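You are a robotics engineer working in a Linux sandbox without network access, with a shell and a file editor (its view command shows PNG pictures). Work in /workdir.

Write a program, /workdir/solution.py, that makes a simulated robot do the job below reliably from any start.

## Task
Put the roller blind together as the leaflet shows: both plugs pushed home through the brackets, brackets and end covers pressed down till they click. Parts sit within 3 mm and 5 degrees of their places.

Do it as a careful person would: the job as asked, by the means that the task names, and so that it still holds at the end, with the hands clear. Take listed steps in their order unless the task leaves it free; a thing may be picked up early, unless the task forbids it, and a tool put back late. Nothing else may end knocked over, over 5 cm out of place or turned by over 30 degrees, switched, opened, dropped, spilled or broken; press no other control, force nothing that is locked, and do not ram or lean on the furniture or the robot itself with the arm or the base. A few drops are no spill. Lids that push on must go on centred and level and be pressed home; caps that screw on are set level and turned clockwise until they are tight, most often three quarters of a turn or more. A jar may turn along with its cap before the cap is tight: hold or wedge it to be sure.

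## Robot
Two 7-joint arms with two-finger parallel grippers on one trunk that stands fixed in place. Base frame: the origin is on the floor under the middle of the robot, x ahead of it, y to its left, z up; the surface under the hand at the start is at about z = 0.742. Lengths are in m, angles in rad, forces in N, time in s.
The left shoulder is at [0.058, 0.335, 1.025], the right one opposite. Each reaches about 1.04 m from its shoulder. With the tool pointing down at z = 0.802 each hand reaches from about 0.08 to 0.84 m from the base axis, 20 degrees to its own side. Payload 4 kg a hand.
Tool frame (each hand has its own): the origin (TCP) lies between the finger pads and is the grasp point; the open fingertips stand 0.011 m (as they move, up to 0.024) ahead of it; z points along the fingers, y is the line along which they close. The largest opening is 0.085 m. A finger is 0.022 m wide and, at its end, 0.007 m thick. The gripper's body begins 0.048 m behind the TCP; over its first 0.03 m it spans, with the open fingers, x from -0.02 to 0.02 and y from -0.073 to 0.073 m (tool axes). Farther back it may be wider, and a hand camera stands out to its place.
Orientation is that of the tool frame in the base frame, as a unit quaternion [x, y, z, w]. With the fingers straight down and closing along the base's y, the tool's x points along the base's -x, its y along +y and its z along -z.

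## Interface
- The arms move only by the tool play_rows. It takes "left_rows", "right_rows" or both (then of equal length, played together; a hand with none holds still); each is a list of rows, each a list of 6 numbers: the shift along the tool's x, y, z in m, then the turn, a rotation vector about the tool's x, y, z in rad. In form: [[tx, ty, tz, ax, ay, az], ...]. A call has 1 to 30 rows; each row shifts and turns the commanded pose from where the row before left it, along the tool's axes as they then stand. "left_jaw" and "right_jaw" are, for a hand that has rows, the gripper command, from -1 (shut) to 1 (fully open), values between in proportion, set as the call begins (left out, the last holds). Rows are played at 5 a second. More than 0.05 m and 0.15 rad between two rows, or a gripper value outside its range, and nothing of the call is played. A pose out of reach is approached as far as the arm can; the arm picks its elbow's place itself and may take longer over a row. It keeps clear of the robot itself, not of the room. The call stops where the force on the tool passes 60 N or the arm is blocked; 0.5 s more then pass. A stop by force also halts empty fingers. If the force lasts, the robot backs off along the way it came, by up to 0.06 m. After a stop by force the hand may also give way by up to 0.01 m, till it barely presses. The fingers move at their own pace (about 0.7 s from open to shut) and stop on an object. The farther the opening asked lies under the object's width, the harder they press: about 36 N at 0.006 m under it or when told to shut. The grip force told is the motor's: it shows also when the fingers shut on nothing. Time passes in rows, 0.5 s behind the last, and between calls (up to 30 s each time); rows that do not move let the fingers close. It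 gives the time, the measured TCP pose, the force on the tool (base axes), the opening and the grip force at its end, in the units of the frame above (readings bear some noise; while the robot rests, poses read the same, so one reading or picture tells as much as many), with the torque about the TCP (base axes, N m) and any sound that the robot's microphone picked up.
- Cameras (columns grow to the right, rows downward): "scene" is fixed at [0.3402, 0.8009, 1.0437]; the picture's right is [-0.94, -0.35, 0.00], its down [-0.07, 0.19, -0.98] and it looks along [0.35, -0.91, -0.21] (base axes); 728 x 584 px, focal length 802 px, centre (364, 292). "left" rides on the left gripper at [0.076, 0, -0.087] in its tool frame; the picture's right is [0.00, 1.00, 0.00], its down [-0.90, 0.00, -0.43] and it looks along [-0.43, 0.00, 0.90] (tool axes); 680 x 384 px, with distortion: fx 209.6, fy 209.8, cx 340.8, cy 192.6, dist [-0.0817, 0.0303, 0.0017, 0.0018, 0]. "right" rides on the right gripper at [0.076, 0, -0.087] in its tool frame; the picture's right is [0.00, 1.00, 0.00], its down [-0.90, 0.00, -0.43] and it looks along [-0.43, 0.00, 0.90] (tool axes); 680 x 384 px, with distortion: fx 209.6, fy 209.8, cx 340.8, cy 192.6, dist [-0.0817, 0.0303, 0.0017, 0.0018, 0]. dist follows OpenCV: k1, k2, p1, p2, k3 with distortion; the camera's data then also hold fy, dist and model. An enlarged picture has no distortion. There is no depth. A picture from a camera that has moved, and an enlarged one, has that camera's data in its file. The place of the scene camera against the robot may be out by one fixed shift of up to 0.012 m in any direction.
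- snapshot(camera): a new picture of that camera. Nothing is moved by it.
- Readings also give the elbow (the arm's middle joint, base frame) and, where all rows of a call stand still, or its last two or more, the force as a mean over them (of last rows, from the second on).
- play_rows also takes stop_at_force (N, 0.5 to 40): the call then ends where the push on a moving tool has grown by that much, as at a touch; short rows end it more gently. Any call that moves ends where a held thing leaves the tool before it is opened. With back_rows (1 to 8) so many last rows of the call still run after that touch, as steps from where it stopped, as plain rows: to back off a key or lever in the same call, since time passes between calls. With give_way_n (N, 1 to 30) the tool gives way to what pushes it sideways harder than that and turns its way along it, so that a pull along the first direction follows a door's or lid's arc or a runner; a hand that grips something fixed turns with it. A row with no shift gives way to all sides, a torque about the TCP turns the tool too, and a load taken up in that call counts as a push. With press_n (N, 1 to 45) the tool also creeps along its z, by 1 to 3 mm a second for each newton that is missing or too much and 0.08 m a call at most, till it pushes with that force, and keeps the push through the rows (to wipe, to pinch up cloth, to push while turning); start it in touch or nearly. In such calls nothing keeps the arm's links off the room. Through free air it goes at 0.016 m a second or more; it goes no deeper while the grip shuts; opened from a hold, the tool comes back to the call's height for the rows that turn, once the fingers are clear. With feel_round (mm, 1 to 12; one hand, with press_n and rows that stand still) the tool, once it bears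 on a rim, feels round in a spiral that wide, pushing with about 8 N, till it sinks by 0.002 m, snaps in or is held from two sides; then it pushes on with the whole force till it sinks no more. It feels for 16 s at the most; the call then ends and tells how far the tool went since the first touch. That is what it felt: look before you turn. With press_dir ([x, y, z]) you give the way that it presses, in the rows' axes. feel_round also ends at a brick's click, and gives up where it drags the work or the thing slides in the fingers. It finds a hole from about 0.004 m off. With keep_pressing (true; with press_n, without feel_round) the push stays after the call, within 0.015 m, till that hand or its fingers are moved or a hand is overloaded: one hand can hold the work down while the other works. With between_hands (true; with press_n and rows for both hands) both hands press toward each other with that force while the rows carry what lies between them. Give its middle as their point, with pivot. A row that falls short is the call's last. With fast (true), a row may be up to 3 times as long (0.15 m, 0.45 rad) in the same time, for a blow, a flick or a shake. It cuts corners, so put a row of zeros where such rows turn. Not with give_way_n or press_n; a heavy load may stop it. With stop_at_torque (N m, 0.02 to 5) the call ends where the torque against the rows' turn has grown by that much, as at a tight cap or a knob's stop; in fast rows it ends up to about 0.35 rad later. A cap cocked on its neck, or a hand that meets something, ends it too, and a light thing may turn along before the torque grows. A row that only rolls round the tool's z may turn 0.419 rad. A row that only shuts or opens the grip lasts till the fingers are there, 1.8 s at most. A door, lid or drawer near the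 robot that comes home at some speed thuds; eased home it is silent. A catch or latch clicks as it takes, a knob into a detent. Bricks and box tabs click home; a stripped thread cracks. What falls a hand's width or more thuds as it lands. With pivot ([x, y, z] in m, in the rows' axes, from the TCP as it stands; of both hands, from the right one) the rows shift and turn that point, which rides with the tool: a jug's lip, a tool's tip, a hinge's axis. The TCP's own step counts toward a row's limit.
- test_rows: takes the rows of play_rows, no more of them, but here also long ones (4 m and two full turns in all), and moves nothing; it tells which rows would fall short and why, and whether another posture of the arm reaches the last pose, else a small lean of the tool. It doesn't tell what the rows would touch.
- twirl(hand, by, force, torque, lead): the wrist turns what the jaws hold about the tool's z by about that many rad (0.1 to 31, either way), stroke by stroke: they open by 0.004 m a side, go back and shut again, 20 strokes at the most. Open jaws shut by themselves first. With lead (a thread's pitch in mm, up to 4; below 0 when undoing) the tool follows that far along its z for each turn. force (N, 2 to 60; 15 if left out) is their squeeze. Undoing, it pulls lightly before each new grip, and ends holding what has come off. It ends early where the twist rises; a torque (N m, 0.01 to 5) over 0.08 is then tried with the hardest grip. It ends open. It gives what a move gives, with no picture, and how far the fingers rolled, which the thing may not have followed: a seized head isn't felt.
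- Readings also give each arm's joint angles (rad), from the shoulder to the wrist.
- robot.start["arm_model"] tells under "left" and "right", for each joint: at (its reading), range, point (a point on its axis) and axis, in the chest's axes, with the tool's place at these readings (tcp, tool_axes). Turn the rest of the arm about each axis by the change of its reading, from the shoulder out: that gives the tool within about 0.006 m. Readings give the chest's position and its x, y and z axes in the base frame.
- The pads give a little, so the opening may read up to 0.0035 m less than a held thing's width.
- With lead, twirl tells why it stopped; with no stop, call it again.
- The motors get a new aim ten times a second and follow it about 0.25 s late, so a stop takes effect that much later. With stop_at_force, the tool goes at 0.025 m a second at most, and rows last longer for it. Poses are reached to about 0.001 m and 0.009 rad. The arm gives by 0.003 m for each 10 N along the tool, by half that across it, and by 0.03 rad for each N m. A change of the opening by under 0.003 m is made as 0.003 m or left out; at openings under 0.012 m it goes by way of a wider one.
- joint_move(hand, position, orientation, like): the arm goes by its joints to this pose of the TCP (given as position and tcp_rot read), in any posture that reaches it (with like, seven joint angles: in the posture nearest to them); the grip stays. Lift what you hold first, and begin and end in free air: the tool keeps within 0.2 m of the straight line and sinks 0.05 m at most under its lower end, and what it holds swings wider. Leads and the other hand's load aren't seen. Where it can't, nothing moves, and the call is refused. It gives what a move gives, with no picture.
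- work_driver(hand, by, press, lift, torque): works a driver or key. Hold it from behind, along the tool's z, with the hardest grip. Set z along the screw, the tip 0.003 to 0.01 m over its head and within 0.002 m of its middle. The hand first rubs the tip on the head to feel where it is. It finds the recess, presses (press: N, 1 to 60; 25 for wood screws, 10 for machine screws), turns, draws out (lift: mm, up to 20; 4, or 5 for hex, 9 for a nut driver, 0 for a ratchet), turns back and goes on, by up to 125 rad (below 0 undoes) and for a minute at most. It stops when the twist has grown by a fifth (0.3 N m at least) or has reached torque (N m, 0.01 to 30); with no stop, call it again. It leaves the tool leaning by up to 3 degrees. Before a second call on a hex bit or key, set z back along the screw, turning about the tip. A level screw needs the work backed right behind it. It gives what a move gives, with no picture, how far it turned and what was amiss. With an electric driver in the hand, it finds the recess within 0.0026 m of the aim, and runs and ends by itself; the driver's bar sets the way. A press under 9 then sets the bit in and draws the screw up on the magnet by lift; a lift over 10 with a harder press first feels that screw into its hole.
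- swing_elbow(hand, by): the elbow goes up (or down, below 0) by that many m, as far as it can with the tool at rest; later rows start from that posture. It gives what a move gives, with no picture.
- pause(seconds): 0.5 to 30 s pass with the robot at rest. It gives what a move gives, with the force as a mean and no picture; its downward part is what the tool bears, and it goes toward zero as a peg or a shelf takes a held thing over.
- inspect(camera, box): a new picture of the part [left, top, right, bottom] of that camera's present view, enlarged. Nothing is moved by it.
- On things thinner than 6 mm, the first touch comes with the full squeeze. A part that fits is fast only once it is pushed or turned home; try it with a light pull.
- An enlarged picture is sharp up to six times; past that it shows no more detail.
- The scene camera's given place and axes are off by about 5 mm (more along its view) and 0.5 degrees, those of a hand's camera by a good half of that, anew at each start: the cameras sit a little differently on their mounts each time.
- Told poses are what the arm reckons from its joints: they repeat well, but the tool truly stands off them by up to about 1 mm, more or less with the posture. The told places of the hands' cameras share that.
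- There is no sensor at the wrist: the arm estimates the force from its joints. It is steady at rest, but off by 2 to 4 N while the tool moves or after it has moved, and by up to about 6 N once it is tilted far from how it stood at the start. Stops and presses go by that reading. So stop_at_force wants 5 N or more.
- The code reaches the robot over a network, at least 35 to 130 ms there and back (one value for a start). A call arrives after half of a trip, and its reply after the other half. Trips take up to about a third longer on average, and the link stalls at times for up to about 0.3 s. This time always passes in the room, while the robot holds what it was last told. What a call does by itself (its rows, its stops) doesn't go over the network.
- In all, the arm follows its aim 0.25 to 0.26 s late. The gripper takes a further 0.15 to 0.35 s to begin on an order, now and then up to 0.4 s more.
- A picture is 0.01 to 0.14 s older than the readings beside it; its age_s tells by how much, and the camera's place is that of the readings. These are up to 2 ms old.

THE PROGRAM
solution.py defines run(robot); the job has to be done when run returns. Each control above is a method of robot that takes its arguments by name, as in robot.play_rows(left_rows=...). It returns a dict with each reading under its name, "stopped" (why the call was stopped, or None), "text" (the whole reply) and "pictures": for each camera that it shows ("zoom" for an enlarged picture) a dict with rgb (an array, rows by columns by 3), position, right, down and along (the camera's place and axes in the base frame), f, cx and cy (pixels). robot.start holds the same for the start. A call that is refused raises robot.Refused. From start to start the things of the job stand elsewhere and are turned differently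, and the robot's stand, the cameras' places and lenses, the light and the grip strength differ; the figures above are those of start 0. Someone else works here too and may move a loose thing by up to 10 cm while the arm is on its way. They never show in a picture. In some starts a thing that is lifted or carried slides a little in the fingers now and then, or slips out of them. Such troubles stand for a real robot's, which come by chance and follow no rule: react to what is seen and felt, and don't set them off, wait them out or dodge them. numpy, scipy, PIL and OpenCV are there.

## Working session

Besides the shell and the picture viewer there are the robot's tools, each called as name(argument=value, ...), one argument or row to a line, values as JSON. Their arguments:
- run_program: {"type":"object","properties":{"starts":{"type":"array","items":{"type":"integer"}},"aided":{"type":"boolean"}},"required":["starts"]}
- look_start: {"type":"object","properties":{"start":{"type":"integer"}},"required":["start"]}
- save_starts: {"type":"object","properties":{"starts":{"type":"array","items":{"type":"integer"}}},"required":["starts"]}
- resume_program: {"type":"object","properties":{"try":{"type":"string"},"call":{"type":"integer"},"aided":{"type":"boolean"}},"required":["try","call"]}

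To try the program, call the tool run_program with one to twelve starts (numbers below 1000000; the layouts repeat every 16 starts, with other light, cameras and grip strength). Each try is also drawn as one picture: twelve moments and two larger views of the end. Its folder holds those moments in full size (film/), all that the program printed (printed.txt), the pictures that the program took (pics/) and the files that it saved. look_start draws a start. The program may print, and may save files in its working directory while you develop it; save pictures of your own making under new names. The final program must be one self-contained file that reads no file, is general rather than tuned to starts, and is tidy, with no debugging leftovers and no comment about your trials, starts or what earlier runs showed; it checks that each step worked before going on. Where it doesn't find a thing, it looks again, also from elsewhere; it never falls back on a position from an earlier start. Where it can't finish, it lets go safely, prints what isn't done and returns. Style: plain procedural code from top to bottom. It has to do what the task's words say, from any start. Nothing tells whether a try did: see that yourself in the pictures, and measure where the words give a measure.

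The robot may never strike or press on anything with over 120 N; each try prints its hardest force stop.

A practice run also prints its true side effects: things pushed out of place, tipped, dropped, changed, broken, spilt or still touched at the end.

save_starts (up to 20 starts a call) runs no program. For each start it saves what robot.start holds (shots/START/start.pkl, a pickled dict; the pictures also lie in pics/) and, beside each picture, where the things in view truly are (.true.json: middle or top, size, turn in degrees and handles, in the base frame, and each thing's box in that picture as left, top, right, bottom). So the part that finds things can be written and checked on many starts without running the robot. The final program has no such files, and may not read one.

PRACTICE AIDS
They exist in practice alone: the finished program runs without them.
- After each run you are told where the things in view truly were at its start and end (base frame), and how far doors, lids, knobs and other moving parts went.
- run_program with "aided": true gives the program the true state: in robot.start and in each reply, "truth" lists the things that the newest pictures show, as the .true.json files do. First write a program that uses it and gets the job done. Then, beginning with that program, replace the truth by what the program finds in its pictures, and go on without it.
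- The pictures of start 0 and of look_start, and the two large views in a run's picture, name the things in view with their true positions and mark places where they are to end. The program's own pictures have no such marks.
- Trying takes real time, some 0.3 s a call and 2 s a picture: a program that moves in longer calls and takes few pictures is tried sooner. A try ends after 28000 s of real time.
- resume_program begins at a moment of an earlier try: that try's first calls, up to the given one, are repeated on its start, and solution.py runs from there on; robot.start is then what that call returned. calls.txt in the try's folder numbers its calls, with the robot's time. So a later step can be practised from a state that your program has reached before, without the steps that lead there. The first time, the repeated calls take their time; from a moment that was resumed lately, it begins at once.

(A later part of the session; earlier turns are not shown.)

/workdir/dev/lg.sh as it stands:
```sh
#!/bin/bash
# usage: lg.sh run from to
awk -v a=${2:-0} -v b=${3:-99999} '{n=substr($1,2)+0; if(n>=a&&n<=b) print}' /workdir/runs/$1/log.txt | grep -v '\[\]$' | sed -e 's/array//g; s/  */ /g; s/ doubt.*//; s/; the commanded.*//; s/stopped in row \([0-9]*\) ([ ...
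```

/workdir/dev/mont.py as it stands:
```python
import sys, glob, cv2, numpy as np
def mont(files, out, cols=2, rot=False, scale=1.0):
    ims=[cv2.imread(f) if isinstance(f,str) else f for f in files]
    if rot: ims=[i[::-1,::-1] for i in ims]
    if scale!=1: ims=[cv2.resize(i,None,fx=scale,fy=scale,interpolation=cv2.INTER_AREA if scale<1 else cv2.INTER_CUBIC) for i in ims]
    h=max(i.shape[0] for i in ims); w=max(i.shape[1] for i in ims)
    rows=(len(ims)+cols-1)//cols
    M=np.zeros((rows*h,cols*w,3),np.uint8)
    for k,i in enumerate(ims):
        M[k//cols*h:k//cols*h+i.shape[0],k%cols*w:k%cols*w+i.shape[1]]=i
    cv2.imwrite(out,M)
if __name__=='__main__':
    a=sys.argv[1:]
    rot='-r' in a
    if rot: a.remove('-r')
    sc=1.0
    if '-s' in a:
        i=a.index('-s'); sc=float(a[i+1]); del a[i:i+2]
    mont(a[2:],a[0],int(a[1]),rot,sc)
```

run_program(
  starts=[19,24,11,12,14,10],
  aided=true,
)

```text
start 19: the program ran to its end; ended at 970 s after 432 calls; force stops 0; side effects: none; picture: runs/027_start19/film.png
truly, at the start (base frame, m): blind rail middle [0.604, 0.25, 0.757], turned 91.0 degrees; blind roller middle [0.522, 0.115, 0.776], turned -92.0 degrees; spring plug middle [0.424, 0.424, 0.765], turned -36.0 degrees; idle plug middle [0.528, -0.197, 0.765], turned -40.0 degrees; blind bracket middle [0.721, 0.286, 0.779], turned -73.0 degrees; blind bracket middle [0.735, 0.238, 0.779], turned -73.0 degrees; end cover middle [0.704, -0.088, 0.761], turned -55.0 degrees; end cover middle [0.597, -0.024, 0.761], turned -174.0 degrees; plug rest middle [0.516, 0.436, 0.756], turned 67.0 degrees; plug rest middle [0.504, -0.121, 0.756], turned -91.0 degrees; roller rest middle [0.522, 0.115, 0.754], turned -92.0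 degrees; backup power module middle [0.485, -0.273, 0.767], turned -91.0 degrees; data module middle [0.575, -0.275, 0.767], turned -91.0 degrees; network module middle [0.483, -0.353, 0.767], turned -91.0 degrees; switch module middle [0.665, -0.277, 0.767], turned -91.0 degrees; power module middle [0.573, -0.355, 0.767], turned -91.0 degrees
truly, at the end (base frame, m): blind rail middle [0.605, 0.248, 0.757], turned 93.0 degrees; blind roller middle [0.605, 0.248, 0.784], turned -87.0 degrees; spring plug middle [0.597, 0.404, 0.784], turned -87.0 degrees; idle plug middle [0.613, 0.079, 0.784], turned -86.0 degrees; blind bracket middle [0.613, 0.074, 0.779], turned -87.0 degrees; end cover middle [0.614, 0.068, 0.786], turned -86.0 degrees; end cover middle [0.596, 0.429, 0.786], turned 92.0 degrees; socket strip cover middle [0.468, -0.608, 0.766], turned -91.0 degrees; water filter middle [0.149, 0.719, 0.802], turned -1.0 degrees; plug rest middle [0.516, 0.436, 0.756], turned 67.0 degrees; network module middle [0.483, -0.353, 0.767], turned -91.0 degrees; cup grid middle [0.039, 0.692, 0.756], turned -1.0 degrees; socket strip base middle [0.598, -0.611, 0.768], turned -91.0 degrees; tank lid middle [0.138, 0.87, 0.756], turned -1.0 degrees; power module middle [0.573, -0.355, 0.767], turned -91.0 degrees; backup power module middle [0.485, -0.273, 0.767], turned -91.0 degrees

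start 24: the program ran to its end; ended at 1009 s after 428 calls; force stops 0; side effects: none; picture: runs/027_start24/film.png
truly, at the start (base frame, m): blind rail middle [0.447, 0.206, 0.752], turned -93.0 degrees; blind roller middle [0.33, 0.171, 0.771], turned -80.0 degrees; spring plug middle [0.434, 0.511, 0.76], turned -25.0 degrees; idle plug middle [0.554, -0.051, 0.76], turned 8.0 degrees; blind bracket middle [0.559, 0.309, 0.774], turned -108.0 degrees; blind bracket middle [0.544, 0.261, 0.774], turned -108.0 degrees; end cover middle [0.56, 0.171, 0.756], turned -109.0 degrees; end cover middle [0.452, -0.126, 0.756], turned 53.0 degrees; plug rest middle [0.358, -0.069, 0.751], turned -88.0 degrees; roller rest middle [0.33, 0.171, 0.749], turned -80.0 degrees; plug rest middle [0.337, 0.452, 0.751], turned 92.0 degrees; backup power module middle [0.349, -0.222, 0.762], turned -88.0 degrees; data module middle [0.439, -0.219, 0.762], turned -88.0 degrees; switch module middle [0.529, -0.215, 0.762], turned -88.0 degrees; bracket rest middle [0.552, 0.285, 0.749], turned -108.0 degrees; network module middle [0.352, -0.302, 0.762], turned -88.0 degrees
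truly, at the end (base frame, m): blind rail middle [0.449, 0.203, 0.752], turned -92.0 degrees; blind roller middle [0.449, 0.202, 0.779], turned -92.0 degrees; spring plug middle [0.454, 0.359, 0.779], turned -92.0 degrees; idle plug middle [0.443, 0.033, 0.779], turned -92.0 degrees; blind bracket middle [0.455, 0.377, 0.774], turned -92.0 degrees; blind bracket middle [0.443, 0.028, 0.774], turned -92.0 degrees; end cover middle [0.455, 0.383, 0.781], turned 87.0 degrees; end cover middle [0.443, 0.022, 0.781], turned -92.0 degrees; socket strip cover middle [0.352, -0.557, 0.761], turned -88.0 degrees; plug rest middle [0.337, 0.452, 0.751], turned 92.0 degrees; socket strip base middle [0.482, -0.552, 0.763], turned -88.0 degrees; network module middle [0.352, -0.302, 0.762], turned -88.0 degrees; screw rest middle [0.363, -0.832, 0.751], turned -88.0 degrees; phone charger middle [0.453, -0.828, 0.78], turned -88.0 degrees; power module middle [0.442, -0.298, 0.762], turned -88.0 degrees; plug rest middle [0.513, -0.826, 0.755], turned -88.0 degrees

start 11: the program ran to its end; ended at 1546 s after 771 calls; force stops 0; side effects: none; picture: runs/027_start11/film.png
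truly, at the start (base frame, m): blind rail middle [0.411, 0.088, 0.757], turned -93.0 degrees; blind roller middle [0.309, 0.116, 0.776], turned -92.0 degrees; spring plug middle [0.279, 0.424, 0.765], turned -78.0 degrees; idle plug middle [0.269, -0.122, 0.765], turned 83.0 degrees; blind bracket middle [0.591, 0.228, 0.779], turned -80.0 degrees; blind bracket middle [0.6, 0.179, 0.779], turned -80.0 degrees; end cover middle [0.505, -0.003, 0.761], turned 171.0 degrees; end cover middle [0.538, -0.133, 0.761], turned 154.0 degrees; roller rest middle [0.309, 0.116, 0.754], turned -92.0 degrees; plug rest middle [0.347, -0.175, 0.756], turned -91.0 degrees; plug rest middle [0.356, 0.347, 0.756], turned 89.0 degrees; bracket rest middle [0.596, 0.203, 0.754], turned -80.0 degrees; data module middle [0.42, -0.328, 0.767], turned -91.0 degrees; backup power module middle [0.33, -0.327, 0.767], turned -91.0 degrees; roller blind leaflet middle [0.761, -0.048, 0.881], turned -89.0 degrees; switch module middle [0.51, -0.33, 0.767], turned -91.0 degrees
truly, at the end (base frame, m): blind rail middle [0.412, 0.06, 0.757], turned -93.0 degrees; blind roller middle [0.412, 0.059, 0.784], turned -93.0 degrees; spring plug middle [0.421, 0.216, 0.784], turned -93.0 degrees; idle plug middle [0.402, -0.109, 0.784], turned -93.0 degrees; blind bracket middle [0.402, -0.114, 0.779], turned -93.0 degrees; end cover middle [0.422, 0.24, 0.786], turned 87.0 degrees; end cover middle [0.402, -0.121, 0.786], turned 87.0 degrees; socket strip cover middle [0.314, -0.662, 0.766], turned -91.0 degrees; network module middle [0.328, -0.407, 0.767], turned -91.0 degrees; socket strip base middle [0.444, -0.664, 0.769], turned -91.0 degrees; power module middle [0.418, -0.408, 0.767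], turned -91.0 degrees; plug rest middle [0.356, 0.347, 0.756], turned 89.0 degrees; backup power module middle [0.33, -0.327, 0.767], turned -91.0 degrees; screen module middle [0.508, -0.41, 0.767], turned -91.0 degrees; data module middle [0.42, -0.328, 0.767], turned -91.0 degrees; water filter middle [-0.011, 0.664, 0.802], turned -1.0 degrees
Trying again: the roller doesn't go between the brackets
Trying again: the cover doesn't go over the bracket

start 12: the program ran to its end; ended at 1249 s after 513 calls; force stops 0; side effects: none; picture: runs/027_start12/film.png
truly, at the start (base frame, m): blind rail middle [0.63, 0.087, 0.746], turned 92.0 degrees; blind roller middle [0.516, 0.092, 0.765], turned -96.0 degrees; spring plug middle [0.468, 0.355, 0.754], turned 27.0 degrees; idle plug middle [0.477, -0.213, 0.754], turned 42.0 degrees; blind bracket middle [0.751, 0.22, 0.768], turned -125.0 degrees; blind bracket middle [0.722, 0.179, 0.768], turned -125.0 degrees; end cover middle [0.732, 0.045, 0.749], turned -72.0 degrees; end cover middle [0.793, -0.143, 0.749], turned 142.0 degrees; roller rest middle [0.516, 0.092, 0.742], turned -96.0 degrees; plug rest middle [0.545, 0.329, 0.745], turned 91.0 degrees; plug rest middle [0.556, -0.193, 0.745], turned -89.0 degrees
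truly, at the end (base frame, m): blind rail middle [0.629, 0.091, 0.746], turned 92.0 degrees; blind roller middle [0.629, 0.09, 0.772], turned -88.0 degrees; spring plug middle [0.625, 0.247, 0.772], turned -88.0 degrees; idle plug middle [0.634, -0.079, 0.773], turned -88.0 degrees; end cover middle [0.624, 0.271, 0.775], turned 92.0 degrees; end cover middle [0.634, -0.09, 0.775], turned -87.0 degrees; water filter middle [0.165, 0.631, 0.791], turned 1.0 degrees; cup grid middle [0.056, 0.599, 0.744], turned 1.0 degrees; socket strip cover middle [0.542, -0.681, 0.755], turned -89.0 degrees; tank lid middle [0.147, 0.781, 0.744], turned 1.0 degrees; network module middle [0.546, -0.425, 0.755], turned -89.0 degrees; water tank middle [0.042, 0.779, 0.799], turned 1.0 degrees; backup power module middle [0.545, -0.345, 0.755], turned -89.0 degrees; drip tray middle [-0.044, 0.597, 0.748], turned 1.0 degrees; plug rest middle [0.545, 0.329, 0.745], turned 91.0 degrees; power module middle [0.636, -0.423, 0.755], turned -89.0 degrees
Trying again: no bracket is to be seen
Trying again: the left arm finds no way
Trying again: the cover slipped out of the fingers
Trying again: the cover slipped out of the fingers

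start 14: the program ran to its end; ended at 1557 s after 430 calls; force stops 0; side effects: none; picture: runs/027_start14/film.png
truly, at the start (base frame, m): blind rail middle [0.595, 0.145, 0.745], turned 88.0 degrees; blind roller middle [0.484, 0.181, 0.764], turned -79.0 degrees; spring plug middle [0.413, 0.519, 0.753], turned -119.0 degrees; idle plug middle [0.419, -0.176, 0.754], turned 66.0 degrees; blind bracket middle [0.684, 0.278, 0.767], turned -84.0 degrees; blind bracket middle [0.69, 0.229, 0.767], turned -84.0 degrees; end cover middle [0.687, 0.07, 0.749], turned -140.0 degrees; end cover middle [0.724, -0.031, 0.749], turned 57.0 degrees; plug rest middle [0.457, 0.423, 0.744], turned 98.0 degrees; plug rest middle [0.5, -0.116, 0.744], turned -92.0 degrees; backup power module middle [0.48, -0.268, 0.755], turned -92.0 degrees; roller rest middle [0.484, 0.181, 0.742], turned -79.0 degrees; data module middle [0.57, -0.271, 0.755], turned -92.0 degrees; network module middle [0.477, -0.348, 0.755], turned -92.0 degrees; bracket rest middle [0.687, 0.253, 0.743], turned -84.0 degrees
truly, at the end (base frame, m): blind rail middle [0.594, 0.145, 0.745], turned 88.0 degrees; blind roller middle [0.484, 0.181, 0.764], turned -79.0 degrees; spring plug middle [0.413, 0.519, 0.753], turned -119.0 degrees; idle plug middle [0.419, -0.176, 0.754], turned 66.0 degrees; blind bracket middle [0.629, 0.288, 0.752], turned -2.0 degrees; blind bracket middle [0.6, 0.319, 0.768], turned -92.0 degrees; end cover middle [0.687, 0.07, 0.749], turned -140.0 degrees; end cover middle [0.724, -0.031, 0.749], turned 57.0 degrees; socket strip cover middle [0.46, -0.603, 0.754], turned -92.0 degrees; plug rest middle [0.457, 0.423, 0.744], turned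 98.0 degrees; network module middle [0.477, -0.348, 0.755], turned -92.0 degrees; cup grid middle [0.042, 0.701, 0.744], turned -2.0 degrees; socket strip base middle [0.59, -0.607, 0.757], turned -92.0 degrees; power module middle [0.567, -0.351, 0.755], turned -92.0 degrees; screw rest middle [0.451, -0.878, 0.745], turned -92.0 degrees; tank lid middle [0.142, 0.878, 0.744], turned -2.0 degrees
Trying again: the bracket slipped out of the fingers
Trying again: the rail is not where it was
Trying again: the bracket is out of reach
Trying again: no bracket is to be seen
Trying again: the bracket is out of reach
Trying again: no bracket is to be seen
Trying again: the bracket is out of reach
Trying again: no bracket is to be seen
Trying again: the bracket is out of reach
Trying again: no bracket is to be seen
Trying again: no bracket is to be seen
Trying again: the bracket is out of reach
Trying again: no bracket is to be seen
Trying again: the bracket is out of reach
Not fitted: bracket, roller, spring plug, idle plug, cover, cover

start 10: the program ran to its end; ended at 990 s after 424 calls; force stops 0; side effects: none; picture: runs/027_start10/film.png
truly, at the start (base frame, m): blind rail middle [0.481, 0.262, 0.747], turned -86.0 degrees; blind roller middle [0.351, 0.238, 0.766], turned -86.0 degrees; spring plug middle [0.307, 0.487, 0.755], turned 119.0 degrees; idle plug middle [0.481, -0.004, 0.755], turned 97.0 degrees; blind bracket middle [0.598, 0.416, 0.769], turned -101.0 degrees; blind bracket middle [0.588, 0.367, 0.769], turned -101.0 degrees; end cover middle [0.63, 0.256, 0.75], turned 35.0 degrees; end cover middle [0.595, 0.097, 0.75], turned 25.0 degrees; plug rest middle [0.424, -0.045, 0.746], turned -86.0 degrees; backup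 power module middle [0.419, -0.199, 0.756], turned -86.0 degrees; data module middle [0.509, -0.193, 0.756], turned -86.0 degrees; roller rest middle [0.351, 0.238, 0.743], turned -86.0 degrees; plug rest middle [0.391, 0.474, 0.746], turned 93.0 degrees; network module middle [0.424, -0.278, 0.756], turned -86.0 degrees; switch module middle [0.599, -0.187, 0.756], turned -86.0 degrees; power module middle [0.514, -0.272, 0.756], turned -86.0 degrees
truly, at the end (base frame, m): blind rail middle [0.481, 0.266, 0.747], turned -86.0 degrees; blind roller middle [0.481, 0.265, 0.773], turned -86.0 degrees; spring plug middle [0.469, 0.421, 0.774], turned -86.0 degrees; idle plug middle [0.493, 0.097, 0.774], turned -86.0 degrees; blind bracket middle [0.468, 0.44, 0.769], turned -86.0 degrees; blind bracket middle [0.493, 0.092, 0.769], turned -86.0 degrees; end cover middle [0.468, 0.446, 0.775], turned 94.0 degrees; end cover middle [0.494, 0.086, 0.775], turned -86.0 degrees; socket strip cover middle [0.431, -0.533, 0.755], turned -86.0 degrees; plug rest middle [0.391, 0.474, 0.746], turned 93.0 degrees; socket strip base middle [0.561, -0.525, 0.758], turned -86.0 degrees; screw rest middle [0.449, -0.808, 0.746], turned 94.0 degrees; phone charger middle [0.539, -0.802, 0.774], turned -86.0 degrees; network module middle [0.424, -0.278, 0.756], turned -86.0 degrees; roller rest middle [0.349, 0.238, 0.743], turned -86.0 degrees; water filter middle [-0.003, 0.761, 0.792], turned 4.0 degrees
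```

```bash
cd /workdir; mkdir -p keep; cp -r runs/027_start14 runs/027_start11 runs/027_start12 keep/; W=170 dev/lg.sh 027_start14 85 200 | grep -v 'press\|lowered' | head -50
```

```text
[91 277s] fit 0.85 0.52 rail [ 2.5 -0.9 -2.5][ 0. -0. -1.] ERR rail [0.5 2.7 1.7] part [-0.6 -2. 0.8] tilt 1
[91 277s] !!! Trying again: the rail is not where it was
[97 301s] laid [ 0.4 0.1 -0.2][0. 0.1 0.1] F [ 2.5 -0.1 -1.3] gap 43.5 stop28: touch
[115 340s] rail [(0.75, 0.47, ([0.59, 0.14])), (0.62, 0.29, ([0.6 , 0.17])), (0.58, 0.24, ([0.59, 0.11])), (0.46, 0.14, ([0.49, 0.21]))]
[115 340s] bracket [(0.76, 0.47, 1.17, ([0.69, 0.23])), (0.81, 0.47, 0.68, ([0.5 , 0.23])), (0.7, 0.33, 0.47, ([0.51, 0.2 ])), (0.47, 0.16, 0.37, ([0.63, 0.29]))]
[118 361s] refind bracket left 0.83 [-0.6 -0.3 0.4][0.2 0.2 0.4] true[-0.5 -1.4 6.1]
[118 361s] plan bracket left 10 cost 0.20 pick 0.12 None
[122 368s] refind bracket left 0.92 [0.6 1.7 1.1][ 0.6 -0.2 -0.3] true[-0. 0. 7.2]
[124 372s] down [-0.4 -0.1 -0.2][-0. 0.2 0.2] F [ 3.9 -0.2 -3.4] gap 62.4
[125 373s] grip [-0.3 0. -0.1][-0. 0.2 0.2] F [ 3.8 -0.2 -3.4] gap 43.5
[134 393s] fit 0.86 0.72 rail [ 0.5 -0.2 -2.9][ 0. -0. -0.] ERR rail [ 0.4 -0.2 1.7] part [-0. -0. 0.7] tilt 1
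[134 393s] held [-0.9 -0. 0.7][ 0.2 -0.7 0.4]
[141 400s] fit 0.87 0.57 rail [-0.4 0.1 1. ][-0. 0. -0.1] ERR rail [ 0.3 -0.6 2.6] part [-0. 0.8 0.1] tilt 1
[141 400s] held [ 0.1 0.1 -0.2][0.2 0.1 0.1]
[146 407s] [-0.19 0.71 5.88]
[147 409s] [-0.2 -0.76 0.72]
[148 411s] * play_rows heard: snap
[149 414s] [ 0.06 -0.25 -0.43]
[159 441s] fit 0.79 0.78 rail [ 0.9 0. -0.4][0. 0. 0.3] ERR rail [0.2 1.2 2.2] part [-0.5 -1. -0.2] tilt 0
[159 441s] off seat [ 0.1 0.1 -0.1][ 0.6 -0.2 -0.1] clicks 1
[159 441s] CHECKPOINT ('bracket', -1)
[161 444s] refind bracket left 0.29 [ 7.1 2.4 -0.1][-0.4 1.9 4.7] true[-91.8 -83.5 10.7]
[169 484s] refind bracket left 0.33 [ 1.1 1.2 -0. ][ 0. 0.8 -0.4] true[ -92.9 -113.7 8.5]
[178 525s] refind bracket left 0.44 [-3. 1.3 0. ][0.2 0.3 5.5] true[-2.2 -0. -6.9]
[185 538s] examine bracket 0.79 0.53 [636.5 303.9 749.7] [ -2.1 -64.5 62.6] true[-0.7 -0.1 1.3]
[185 538s] !!! Trying again: the bracket is out of reach
[197 588s] rail [(0.76, 0.43, ([0.59, 0.14])), (0.68, 0.26, ([0.87, 0.18])), (0.56, 0.23, ([0.59, 0.1 ])), (0.53, 0.2, ([0.6, 0.2]))]
[197 588s] bracket [(0.73, 0.35, 0.29, ([ 0.55, -0.26])), (0.62, 0.28, 0.28, ([0.63, 0.29])), (0.78, 0.27, 0.16, ([ 0.36, -0.28])), (0.53, 0.16, 0.16, ([0.53, 0.05]))]
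[200 620s] refind bracket right 0.21 [ 3.8 -6.8 -0. ][-0.3 0.4 9.8] true[ -75.7 -557.2 23.3]
```

View /workdir/runs/027_start14/film.png

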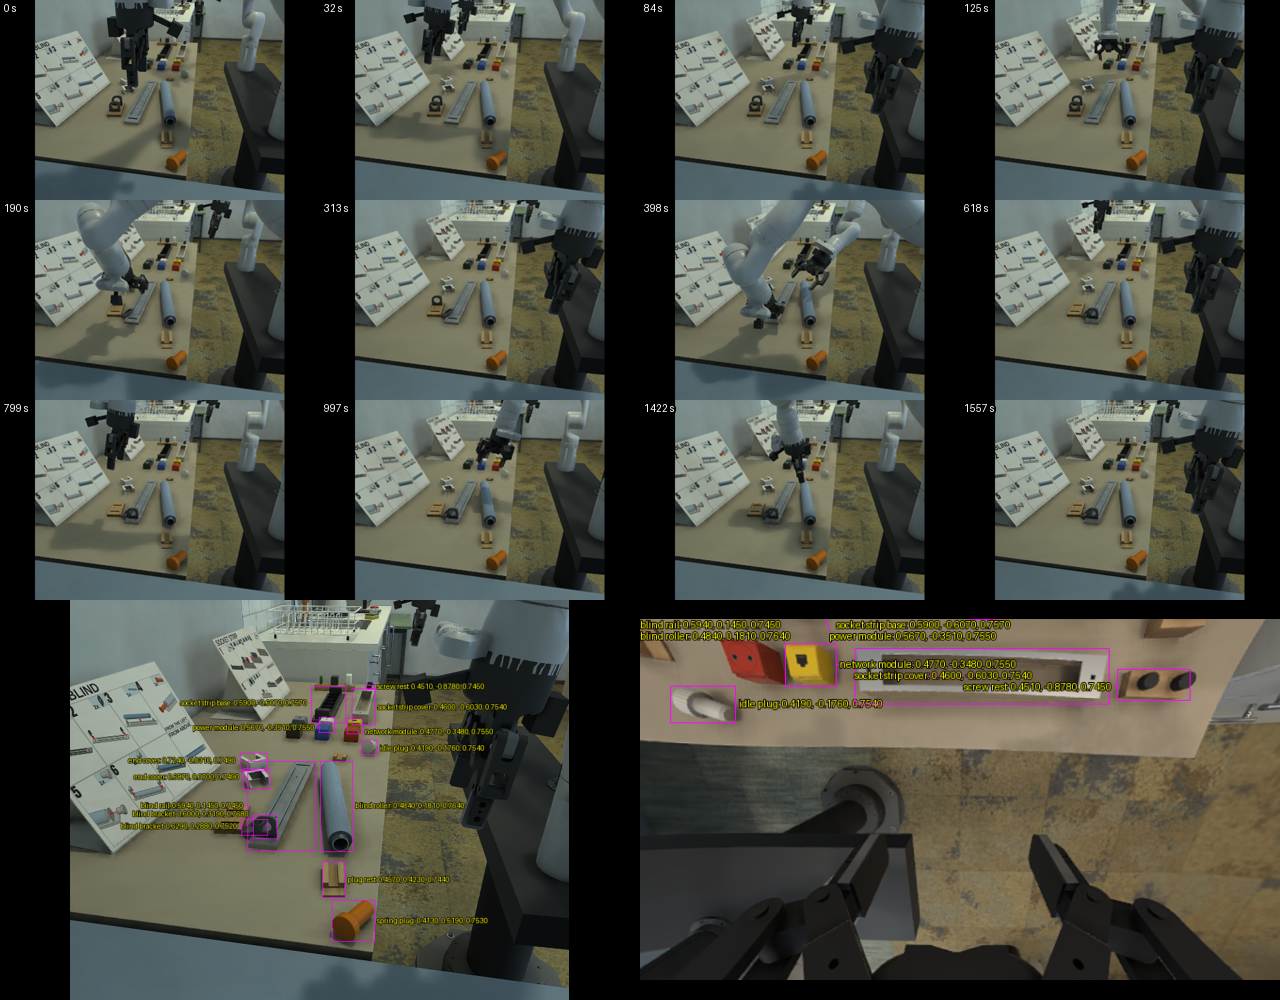

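```bash
cd /workdir && for r in 19 24 12 10 11; do echo == $r; W=150 dev/lg.sh 027_start$r | grep -E '!!!|REFUSED|LOST|plan|laid|RISK|VIEW|examine|calibrated|pop|thud' | sed -e 's/it found no way there; nothing moved//' | cut -c1-130; done
```

```text
== 19
[24 65s] calibrated left 5 0.92 [603.8 249.2 761. ] [-88.7 0. 0. ] [ 2. -0.3 1.4] [-0.4 -0.2 0.1]
[40 120s] calibrated right 5 0.94 [604. 250.1 759.9] [-88.6 -0. 0. ] [-0.7 3.2 -1.5] [ 0.1 -0.2 -0.1]
[43 154s] plan bracket left 11 cost 0.38 pick 0.17 None
[84 229s] plan bracket left 11 cost 0.35 pick 0.16 None
[122 295s] REFUSED joint_move  right [0.55 0.07 0.9 ] [1.07 0.74 0.25 1.46 0.51 0.71 1.06] [0.38 0.88 0.08 0.28] [
[130 316s] plan roller left 0 cost 0.80 pick 0.05 None
[183 406s] plan spring plug left 1 cost 0.40 pick 0.29 None
[241 538s] plan idle plug right 2 cost 0.19 pick 0.03 None
[297 656s] plan cover right 7 cost 1.25 pick 0.04 [ 620. -100. 760.3] [150. 90. 0.]
[311 695s] laid [0.4 0.4 0.1][0.1 0.1 0.1] F [-0.9 0. -0.6] gap 50.8 stop28: touch
[316 700s] plan cover left 3 cost 0.11 pick 0.04 None
[329 732s] REFUSED joint_move  left [0.6 0.44 0.89] [-0.61 0.91 -0.22 1.18 -0.44 1.37 -1.01] [ 0.65 0.69 -0.22 0.2
[330 732s] REFUSED joint_move  left [0.64 0.04 0.92] [ 0.22 0.64 -0.1 1.62 -0.85 0.48 -0.05] [0.92 0.22 0.12 0.31]
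[366 824s] plan cover right 6 cost 1.54 pick 0.05 [ 640. -100. 760.3] [180. 90. 0.]
[379 862s] laid [ 0.1 -0.6 0.3][ 0.1 0. -0.1] F [ 1.6 -0.5 0.5] gap 50.8 stop27: touch
[384 867s] plan cover right 3 cost 0.28 pick 0.13 None
[394 887s] REFUSED joint_move  right [0.45 0.05 0.99] [ 0.22 0.47 -0.35 1.69 -0.62 0.79 -1.63] [ 0.69 -0.65 -0.24 
[395 887s] REFUSED joint_move  right [0.56 0.03 0.91] [ 0.42 0.56 -0.17 1.86 -0.81 0.11 -0.56] [ 0.87 -0.37 0.12 -
== 24
[26 68s] calibrated left 5 0.94 [448.2 206.1 756.3] [-92.7 0. 0. ] [1. 2.1 1.7] [-0.1 -0.1 0.2]
[42 122s] calibrated right 5 0.94 [447.5 205.7 756.6] [-92.9 0. 0. ] [ 1.2 -0.8 -1.5] [-0.1 -0.3 0.3]
[45 161s] plan bracket left 10 cost 0.11 pick 0.05 None
[91 249s] plan bracket left 15 cost 0.28 pick 0.18 None
[103 274s] VIEW right 3.0 [533.9 89.4 937.4] [156.2 -13.4 166.2]
[120 301s] RISK left 0.113 1 [300. 570. 994.4] [ 0. -8.6 180. ] gap 0.52
[128 330s] plan roller right 0 cost 0.04 pick 0.02 None
[170 425s] plan spring plug left 1 cost 0.14 pick 0.04 None
[182 450s] RISK right 0.030 3 [380.6 266.9 884.4] [142.2 -7. 119.3] gap 0.20
[212 513s] * play_rows heard: pop
[212 513s] press 21 F [ 0.8 20.8 2.4] gap 38.8 heard: pop
[248 608s] plan idle plug right 0 cost 0.23 pick 0.03 None
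[307 736s] plan cover left 6 cost 1.43 pick 0.01 [560. 120. 756.3] [60. 90. 0.]
[321 776s] laid [0. 0.4 0.6][-0.1 0. -0.3] F [-2.6 0.7 -0.6] gap 50.8 stop28: touch
[326 780s] plan cover left 3 cost 0.31 pick 0.26 None
[337 818s] RISK right 0.036 3 [378.9 250.4 891.2] [142.2 -7. 119.3] gap 0.20
[362 865s] RISK right 0.031 2 [ 300. -570. 994.4] [ 0. -8.6 180. ] gap 0.67
[374 903s] plan cover right 3 cost 1.22 pick 0.84 None
== 12
[29 76s] calibrated left 5 0.91 [629.8 86.6 750.9] [-88.4 -0. 0. ] [1.5 1.1 4.3] [0. 0.3 0.1]
[45 116s] calibrated right 5 0.95 [630.5 87.1 748.4] [-88.7 -0. 0. ] [ 1.2 1.7 -2.3] [ 0.1 -0.4 0.2]
[48 150s] plan bracket right 14 cost 0.37 pick 0.27 None
[102 257s] !!! Trying again: no bracket is to be seen
[118 325s] plan bracket right 14 cost 0.24 pick 0.05 None
[162 415s] plan roller right 0 cost 0.06 pick 0.02 None
[202 497s] plan spring plug left 1 cost 0.08 pick 0.01 None
[260 623s] plan idle plug right 2 cost 0.16 pick 0.02 None
[318 749s] plan cover right 8 cost 2.22 pick 0.53 [ 680. -220. 749.6] [90. 90. 0.]
[333 792s] laid [ 0.4 1.5 -0.7][0.1 0.1 0.2] F [-0.3 1.1 2.5] gap 51.3 stop27: touch
[338 797s] plan cover left 3 cost 0.35 pick 0.25 None
[350 829s] * joint_move heard: thud stopped (left hand): the held thing left the tool
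[350 829s] !!! Trying again: the left arm finds no way
[351 832s] !!! Trying again: the cover slipped out of the fingers
[370 892s] plan cover left 4 cost 1.80 pick 0.33 [ 520. -120. 763.2] [120. 0. 0.]
[384 926s] REFUSED joint_move  left [ 0.51 -0.11 0.88] [ 0.39 0.83 -0.24 2.12 0.47 -0.87 0.06] [ 0.73 -0.42 0.47 0
[388 944s] laid [ 0.1 -0.3 -0.8][-0. -0.1 0.3] F [ 1.1 -2. -4.1] gap 50.8 stop28: touch
[393 949s] plan cover left 1 cost 0.08 pick 0.01 None
[405 976s] VIEW right 3.6 [451.4 193.8 845.4] [ -55.4 -13.8 -147.5]
[438 1055s] plan cover right 3 cost 2.44 pick 2.31 None
[440 1058s] RISK right 0.023 2 [ 784.3 -151.5 877.7] [ 41.9 -51.9 179.7] gap 0.67
[450 1083s] !!! Trying again: the cover slipped out of the fingers
[467 1134s] plan cover right 3 cost 0.75 pick 0.62 None
== 10
[28 69s] calibrated left 5 0.93 [479.4 261.1 749.9] [-85.7 0. 0. ] [-0.1 2.9 5. ] [0.1 0.2 0.3]
[44 123s] calibrated right 5 0.92 [481.2 261.3 750.6] [-85.7 0. 0. ] [-0.5 0.5 1.6] [0.1 0.3 0.3]
[47 163s] plan bracket left 10 cost 0.11 pick 0.05 None
[89 244s] plan bracket left 15 cost 0.28 pick 0.18 None
[101 269s] VIEW right 4.0 [428.2 126.8 949. ] [ 41.5 0.3 -160.4]
[101 269s] RISK right 0.093 1 [428.2 126.8 949. ] [ 41.5 0.3 -160.4] gap 0.13
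[102 269s] REFUSED joint_move  right [0.43 0.13 0.95] [ 0.6 0.75 -0.24 1.13 -0.19 1.26 0. ] [ 0.92 0.35 -0.06 -0.1
[124 302s] RISK left 0.098 1 [300. 570. 988.3] [ 0. -8.6 180. ] gap 0.44
[134 333s] plan roller left 0 cost 0.37 pick 0.31 None
[176 417s] examine spring plug 0.83 0.73 [317. 467.9 757.1] [119.5 7.2 0. ] true[-0.5 -0.5 -0.6]
[176 417s] plan spring plug left 2 cost 0.37 pick 0.31 None
[230 522s] * play_rows heard: pop
[230 522s] press 21 F [-3.9 20.1 4.3] gap 38.7 heard: pop
[263 614s] plan idle plug right 1 cost 0.17 pick 0.14 None
[324 755s] plan cover left 3 cost 1.07 pick 1.01 None
[371 876s] plan cover left 3 cost 0.79 pick 0.70 None
[385 906s] REFUSED joint_move  left [0.49 0.07 0.88] [0.88 1. 0.21 1.02 0.27 1.62 0.73] [ 0.69 -0.65 -0.24 -0.22] 
[386 906s] REFUSED joint_move  left [0.75 0.19 0.96] [ 0.58 0.67 0.31 1.6 1.03 0.28 -0.01] [ 0.72 -0.56 0.28 -0.31
[390 918s] VIEW right 4.9 [314.4 65.6 877. ] [ 68.3 -35.5 167. ]
[390 918s] RISK right 0.092 2 [314.4 65.6 878.3] [ 68.3 -35.5 167. ] gap 0.19
== 11
[26 83s] calibrated left 5 0.95 [411.3 88.5 760.8] [-93.5 0. 0. ] [-0.3 2.6 -1.1] [-0.3 0.3 0.2]
[42 137s] calibrated right 5 0.93 [411.8 88.9 761.1] [-93.5 0. 0. ] [-1.2 3.1 1.6] [ 0.1 -0.1 0.3]
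[46 176s] plan bracket left 15 cost 0.20 pick 0.10 None
[58 200s] VIEW right 4.2 [582.6 184.6 858.9] [ 91.7 -35.5 -167. ]
[58 200s] RISK right 0.033 2 [575.5 177.5 889. ] [ 91.7 -35.5 -167. ] gap 0.17
[82 236s] RISK right 0.029 1 [ 300. -570. 999.] [ 0. -8.6 180. ] gap 0.53
[90 253s] plan bracket left 10 cost 0.56 pick 0.13 None
[136 344s] plan roller right 0 cost 0.03 pick 0.01 None
[256 486s] !!! Trying again: the roller doesn't go between the brackets
[262 504s] laid [-0.4 0.5 9.7][ 0.8 -0. 0.1] F [-0.3 0.8 -0.4] gap 43.7 stop5: touch
[280 532s] RISK right 0.030 1 [ 300. -570. 999.] [ 0. -8.6 180. ] gap 0.67
[283 553s] plan roller right 0 cost 0.03 pick 0.01 None
[285 560s] RISK right 0.035 2 [310.4 113.8 889. ] [ 88.5 -0. -170.5] gap 0.32
[401 695s] RISK right 0.046 2 [ 300. -570. 999.] [ 0. -8.6 180. ] gap 0.67
[409 720s] plan spring plug left 1 cost 0.98 pick 0.92 None
[421 747s] RISK right 0.050 2 [354.9 109.2 891.6] [171.4 33.8 167.6] gap 0.20
[446 804s] * play_rows heard: pop
[446 804s] press 21 F [ 0.5 21.8 -0.7] gap 38.9 heard: pop
[454 817s] RISK right 0.034 2 [ 300. -570. 999.] [ 0. -8.6 180. ] gap 0.67
[484 893s] plan idle plug right 2 cost 0.20 pick 0.03 None
[539 1014s] plan cover left 4 cost 1.33 pick 0.07 [500. 0. 774.5] [60. 0. 0.]
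[557 1069s] laid [ 0.3 0.5 -0.5][ 0. -0.1 -0.1] F [-1.4 -4.2 3.6] gap 51.2 stop26: touch
[562 1074s] plan cover right 1 cost 0.08 pick 0.01 None
[564 1080s] RISK right 0.055 3 [500.2 1.1 889. ] [ 59.8 0.4 -179.8] gap 0.55
[577 1106s] VIEW left 3.8 [527.5 398.2 858.7] [-44.6 -13.8 147.5]
[602 1150s] RISK right 0.038 1 [ 300. -570. 999.] [ 0. -8.6 180. ] gap 0.67
[613 1184s] plan cover left 4 cost 1.65 pick 0.43 [ 540. -120. 774.5] [60. 0. 0.]
[631 1237s] laid [-0.1 -0.6 -0.1][-0.2 0.1 0.2] F [-0.9 -4.6 2.8] gap 50.7 stop28: touch
[636 1242s] plan cover right 0 cost 0.05 pick 0.02 None
[637 1249s] RISK right 0.036 3 [ 540.2 -119.4 889. ] [ 59.6 0.5 -179.8] gap 0.65
[650 1273s] VIEW left 3.1 [555.2 -9.5 855.3] [-64.6 -13.8 147.5]
[693 1348s] !!! Trying again: the cover doesn't go over the bracket
[699 1369s] laid [ 0.4 -0.4 -0. ][-0.1 -0. 0.4] F [ 1.5 -1.2 0.8] gap 50.7 stop30: touch
[726 1438s] examine cover 0.72 0.50 [ 539.7 -120.8 774.1] [59.9 -0.5 -0.2] true[-0.3 0.2 0.1]
[726 1438s] plan cover right 1 cost 0.05 pick 0.02 None
[738 1477s] VIEW left 3.3 [554. -8.4 856.7] [-64.6 -13.8 147.5]
```

```bash
cd /workdir && python3 dev/mont.py /tmp/m.jpg 2 runs/027_start14/dbg_*c091_fit.jpg runs/027_start14/dbg_*c185_examine.jpg; ls runs/027_start14/dbg_*c091* 
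```

```text
runs/027_start14/dbg_005_c091_fit.jpg
runs/027_start14/dbg_006_c091_fit.jpg
```

View /tmp/m.jpg

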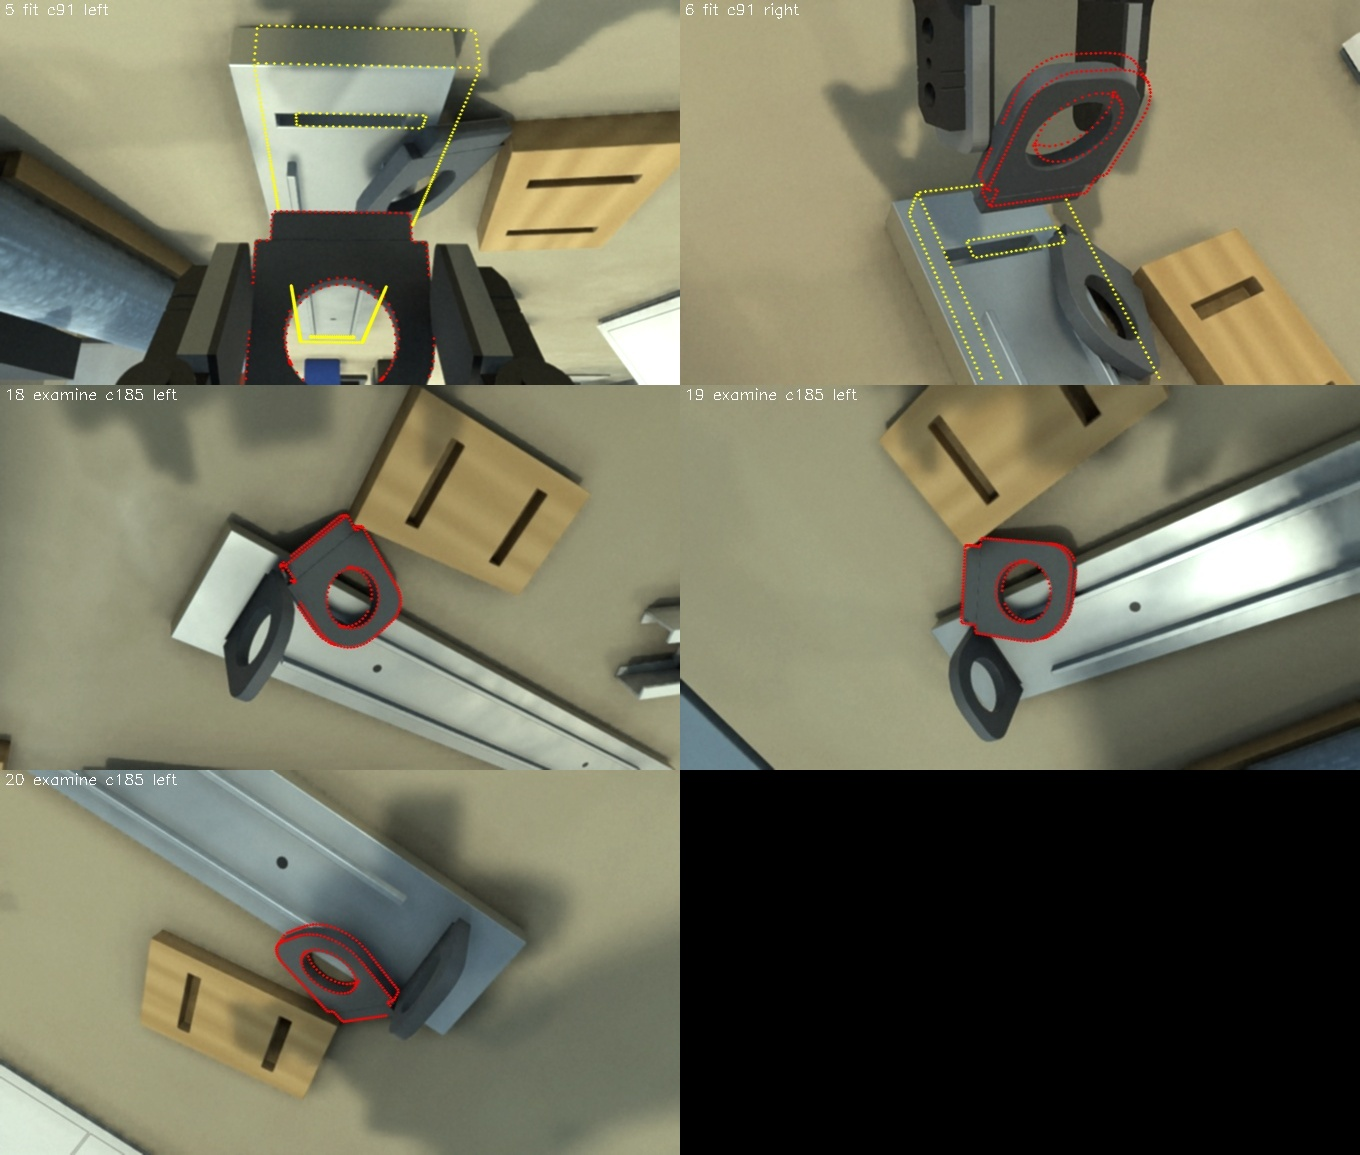

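```bash
cd /workdir && W=150 dev/lg.sh 027_start24 196 246 | grep -v "held\|RISK"; echo; W=150 dev/lg.sh 027_start19 215 238 | grep -v "held\|RISK"; W=150 dev/lg.sh 027_start19 272 294 | grep -v "held\|RISK"
```

```text
[204 487s] fed F [ 0.1 2.7 -0.5] gap 38.8
[204 487s] [-52.9 -0.57 0.55]
[206 490s] down [-0.1 -0.2 0.1][-0.1 0.1 0.2] F [-1.4 -0.1 1. ] gap 66.0
[207 492s] grip [-0.5 0. 0.5][-0.1 0.2 0.4] F [-2.7 -0.8 1.3] gap 43.5
[209 498s] press 13 F [0.2 9.1 0. ] gap 38.8
[209 498s] to go 32.6 [-2.7 -9.4 -0.9]
[210 503s] press 17 F [ 0.2 13.6 0.1] gap 38.8
[210 503s] to go 2.9 [ -3.2 -11.5 -0.6]
[211 508s] press 21 F [ 0.8 20.3 -0.4] gap 38.8
[211 508s] to go -2.1 [ -5.4 -19.7 4.5]
[212 513s] * play_rows heard: pop
[212 513s] press 21 F [ 0.8 20.8 2.4] gap 38.8 heard: pop
[212 513s] to go -2.8 [ -5.5 -20.2 4.4]
[213 518s] press 21 F [ 0.8 20.1 -3.1] gap 38.8
[213 518s] to go -4.0 [ -4.9 -20.3 2.8]
[214 522s] press 1 F [-0.5 1.9 0.5] gap 38.8
[228 549s] fit 0.79 0.69 rail [2.6 0.7 1.3][0. 0. 0.1] ERR rail [0.7 0.8 2.4] part [-0.9 0.5 -1.2] tilt 15
[228 549s] off seat [ 0. 0.7 -0.2][0.5 1.3 0. ] clicks 2
[232 565s] tip touch [ -0.2 -0.2 -19.9][-0.2 0. -0. ] F [-0.6 -1.6 -0.6] gap 0.0
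[233 567s] * play_rows heard: snap
[233 567s] press 20 F [-7.6 1.3 19.3] gap 0.0 heard: snap
[234 569s] press 2 F [-2.8 1.2 1.8] gap 0.0
[240 593s] tip touch [ -0.3 -0. -20. ][ 0.2 0.1 -0.3] F [1. 0.5 1. ] gap 0.0
[241 595s] press 20 F [-1.9 -3.2 18.3] gap 0.0
[242 597s] press 32 F [-5.3 -6.4 32.2] gap 0.0
[243 600s] press 45 F [ -8.6 -10.2 44.8] gap 0.0
[244 602s] press 2 F [0.9 0.2 0.8] gap 0.0
[245 604s] CHECKPOINT ('spring plug', -1)

[216 469s] fed F [-1. 0.8 1.2] gap 38.4
[216 469s] [-52.53 0.68 -0.07]
[218 473s] down [-0.3 -0.1 0.4][-0.1 -0. -0.3] F [ 0.3 -1.7 0.8] gap 66.0
[219 475s] grip [ 0.2 -0.1 1. ][ 0.1 -0.2 0.2] F [ 0.3 -2. 2.9] gap 44.0
[221 481s] press 13 F [0.7 9.9 1.1] gap 38.4
[221 481s] to go 31.5 [-2.6 -9.7 -0.5]
[222 486s] press 17 F [ 1.7 13.9 1.4] gap 38.4
[222 486s] to go -1.5 [ -2.7 -12.1 1.6]
[223 491s] press 21 F [ 4.2 20.9 -1.8] gap 38.4
[223 491s] to go -2.4 [ -2.5 -21.2 3.2]
[224 496s] press 21 F [ 3.9 20.2 -1.7] gap 38.4
[224 496s] to go -2.7 [ -1.6 -21.3 4. ]
[225 499s] press 1 F [ 1. 2.4 -0.2] gap 38.4
[238 525s] fit 0.78 0.69 rail [ 1.7 -2.5 1.3][-0. -0. 0.9] ERR rail [0.1 0.2 2.6] part [ 0.2 -0.8 -1.2] tilt 112
[238 525s] off seat [ 0.3 0.4 -1.7][-1.3 -0.2 -0.4] clicks 2
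[238 525s] CHECKPOINT ('spring plug', -1)
[273 593s] down [-0.2 -0.2 0.2][ 0. 0.1 -0.3] F [ 1.3 -2.1 0.9] gap 66.0
[274 595s] grip [-0.1 -0.1 0.2][-0.1 0. -0.2] F [ 1. -2. 1.5] gap 43.6
[276 601s] press 13 F [-1. -9.7 2.6] gap 38.4
[276 601s] to go 3.5 [ 1.2 5.5 -2.1]
[277 606s] press 17 F [ -1.7 -16.7 4.7] gap 38.4
[277 606s] to go -1.5 [ 1.4 12.9 -0.4]
[278 611s] press 21 F [ 0.9 -19.2 2.1] gap 38.4
[278 611s] to go -2.9 [-0.8 16.5 -1.4]
[279 616s] press 21 F [ 0.9 -19.9 3. ] gap 38.4
[279 616s] to go -3.6 [-0.1 18.1 -1.2]
[280 619s] press 1 F [ 0.7 -2.3 0.9] gap 38.4
[294 649s] fit 0.78 0.74 rail [-1.9 -0.3 1.1][ 0. -0. 0.7] ERR rail [-0.7 -0.4 1. ] part [-0.4 0.3 -0.6] tilt 12
[294 649s] off seat [ 0.2 0.3 -1.1][0.3 0.2 0.7] clicks 2
[294 649s] CHECKPOINT ('idle plug', 1)
```

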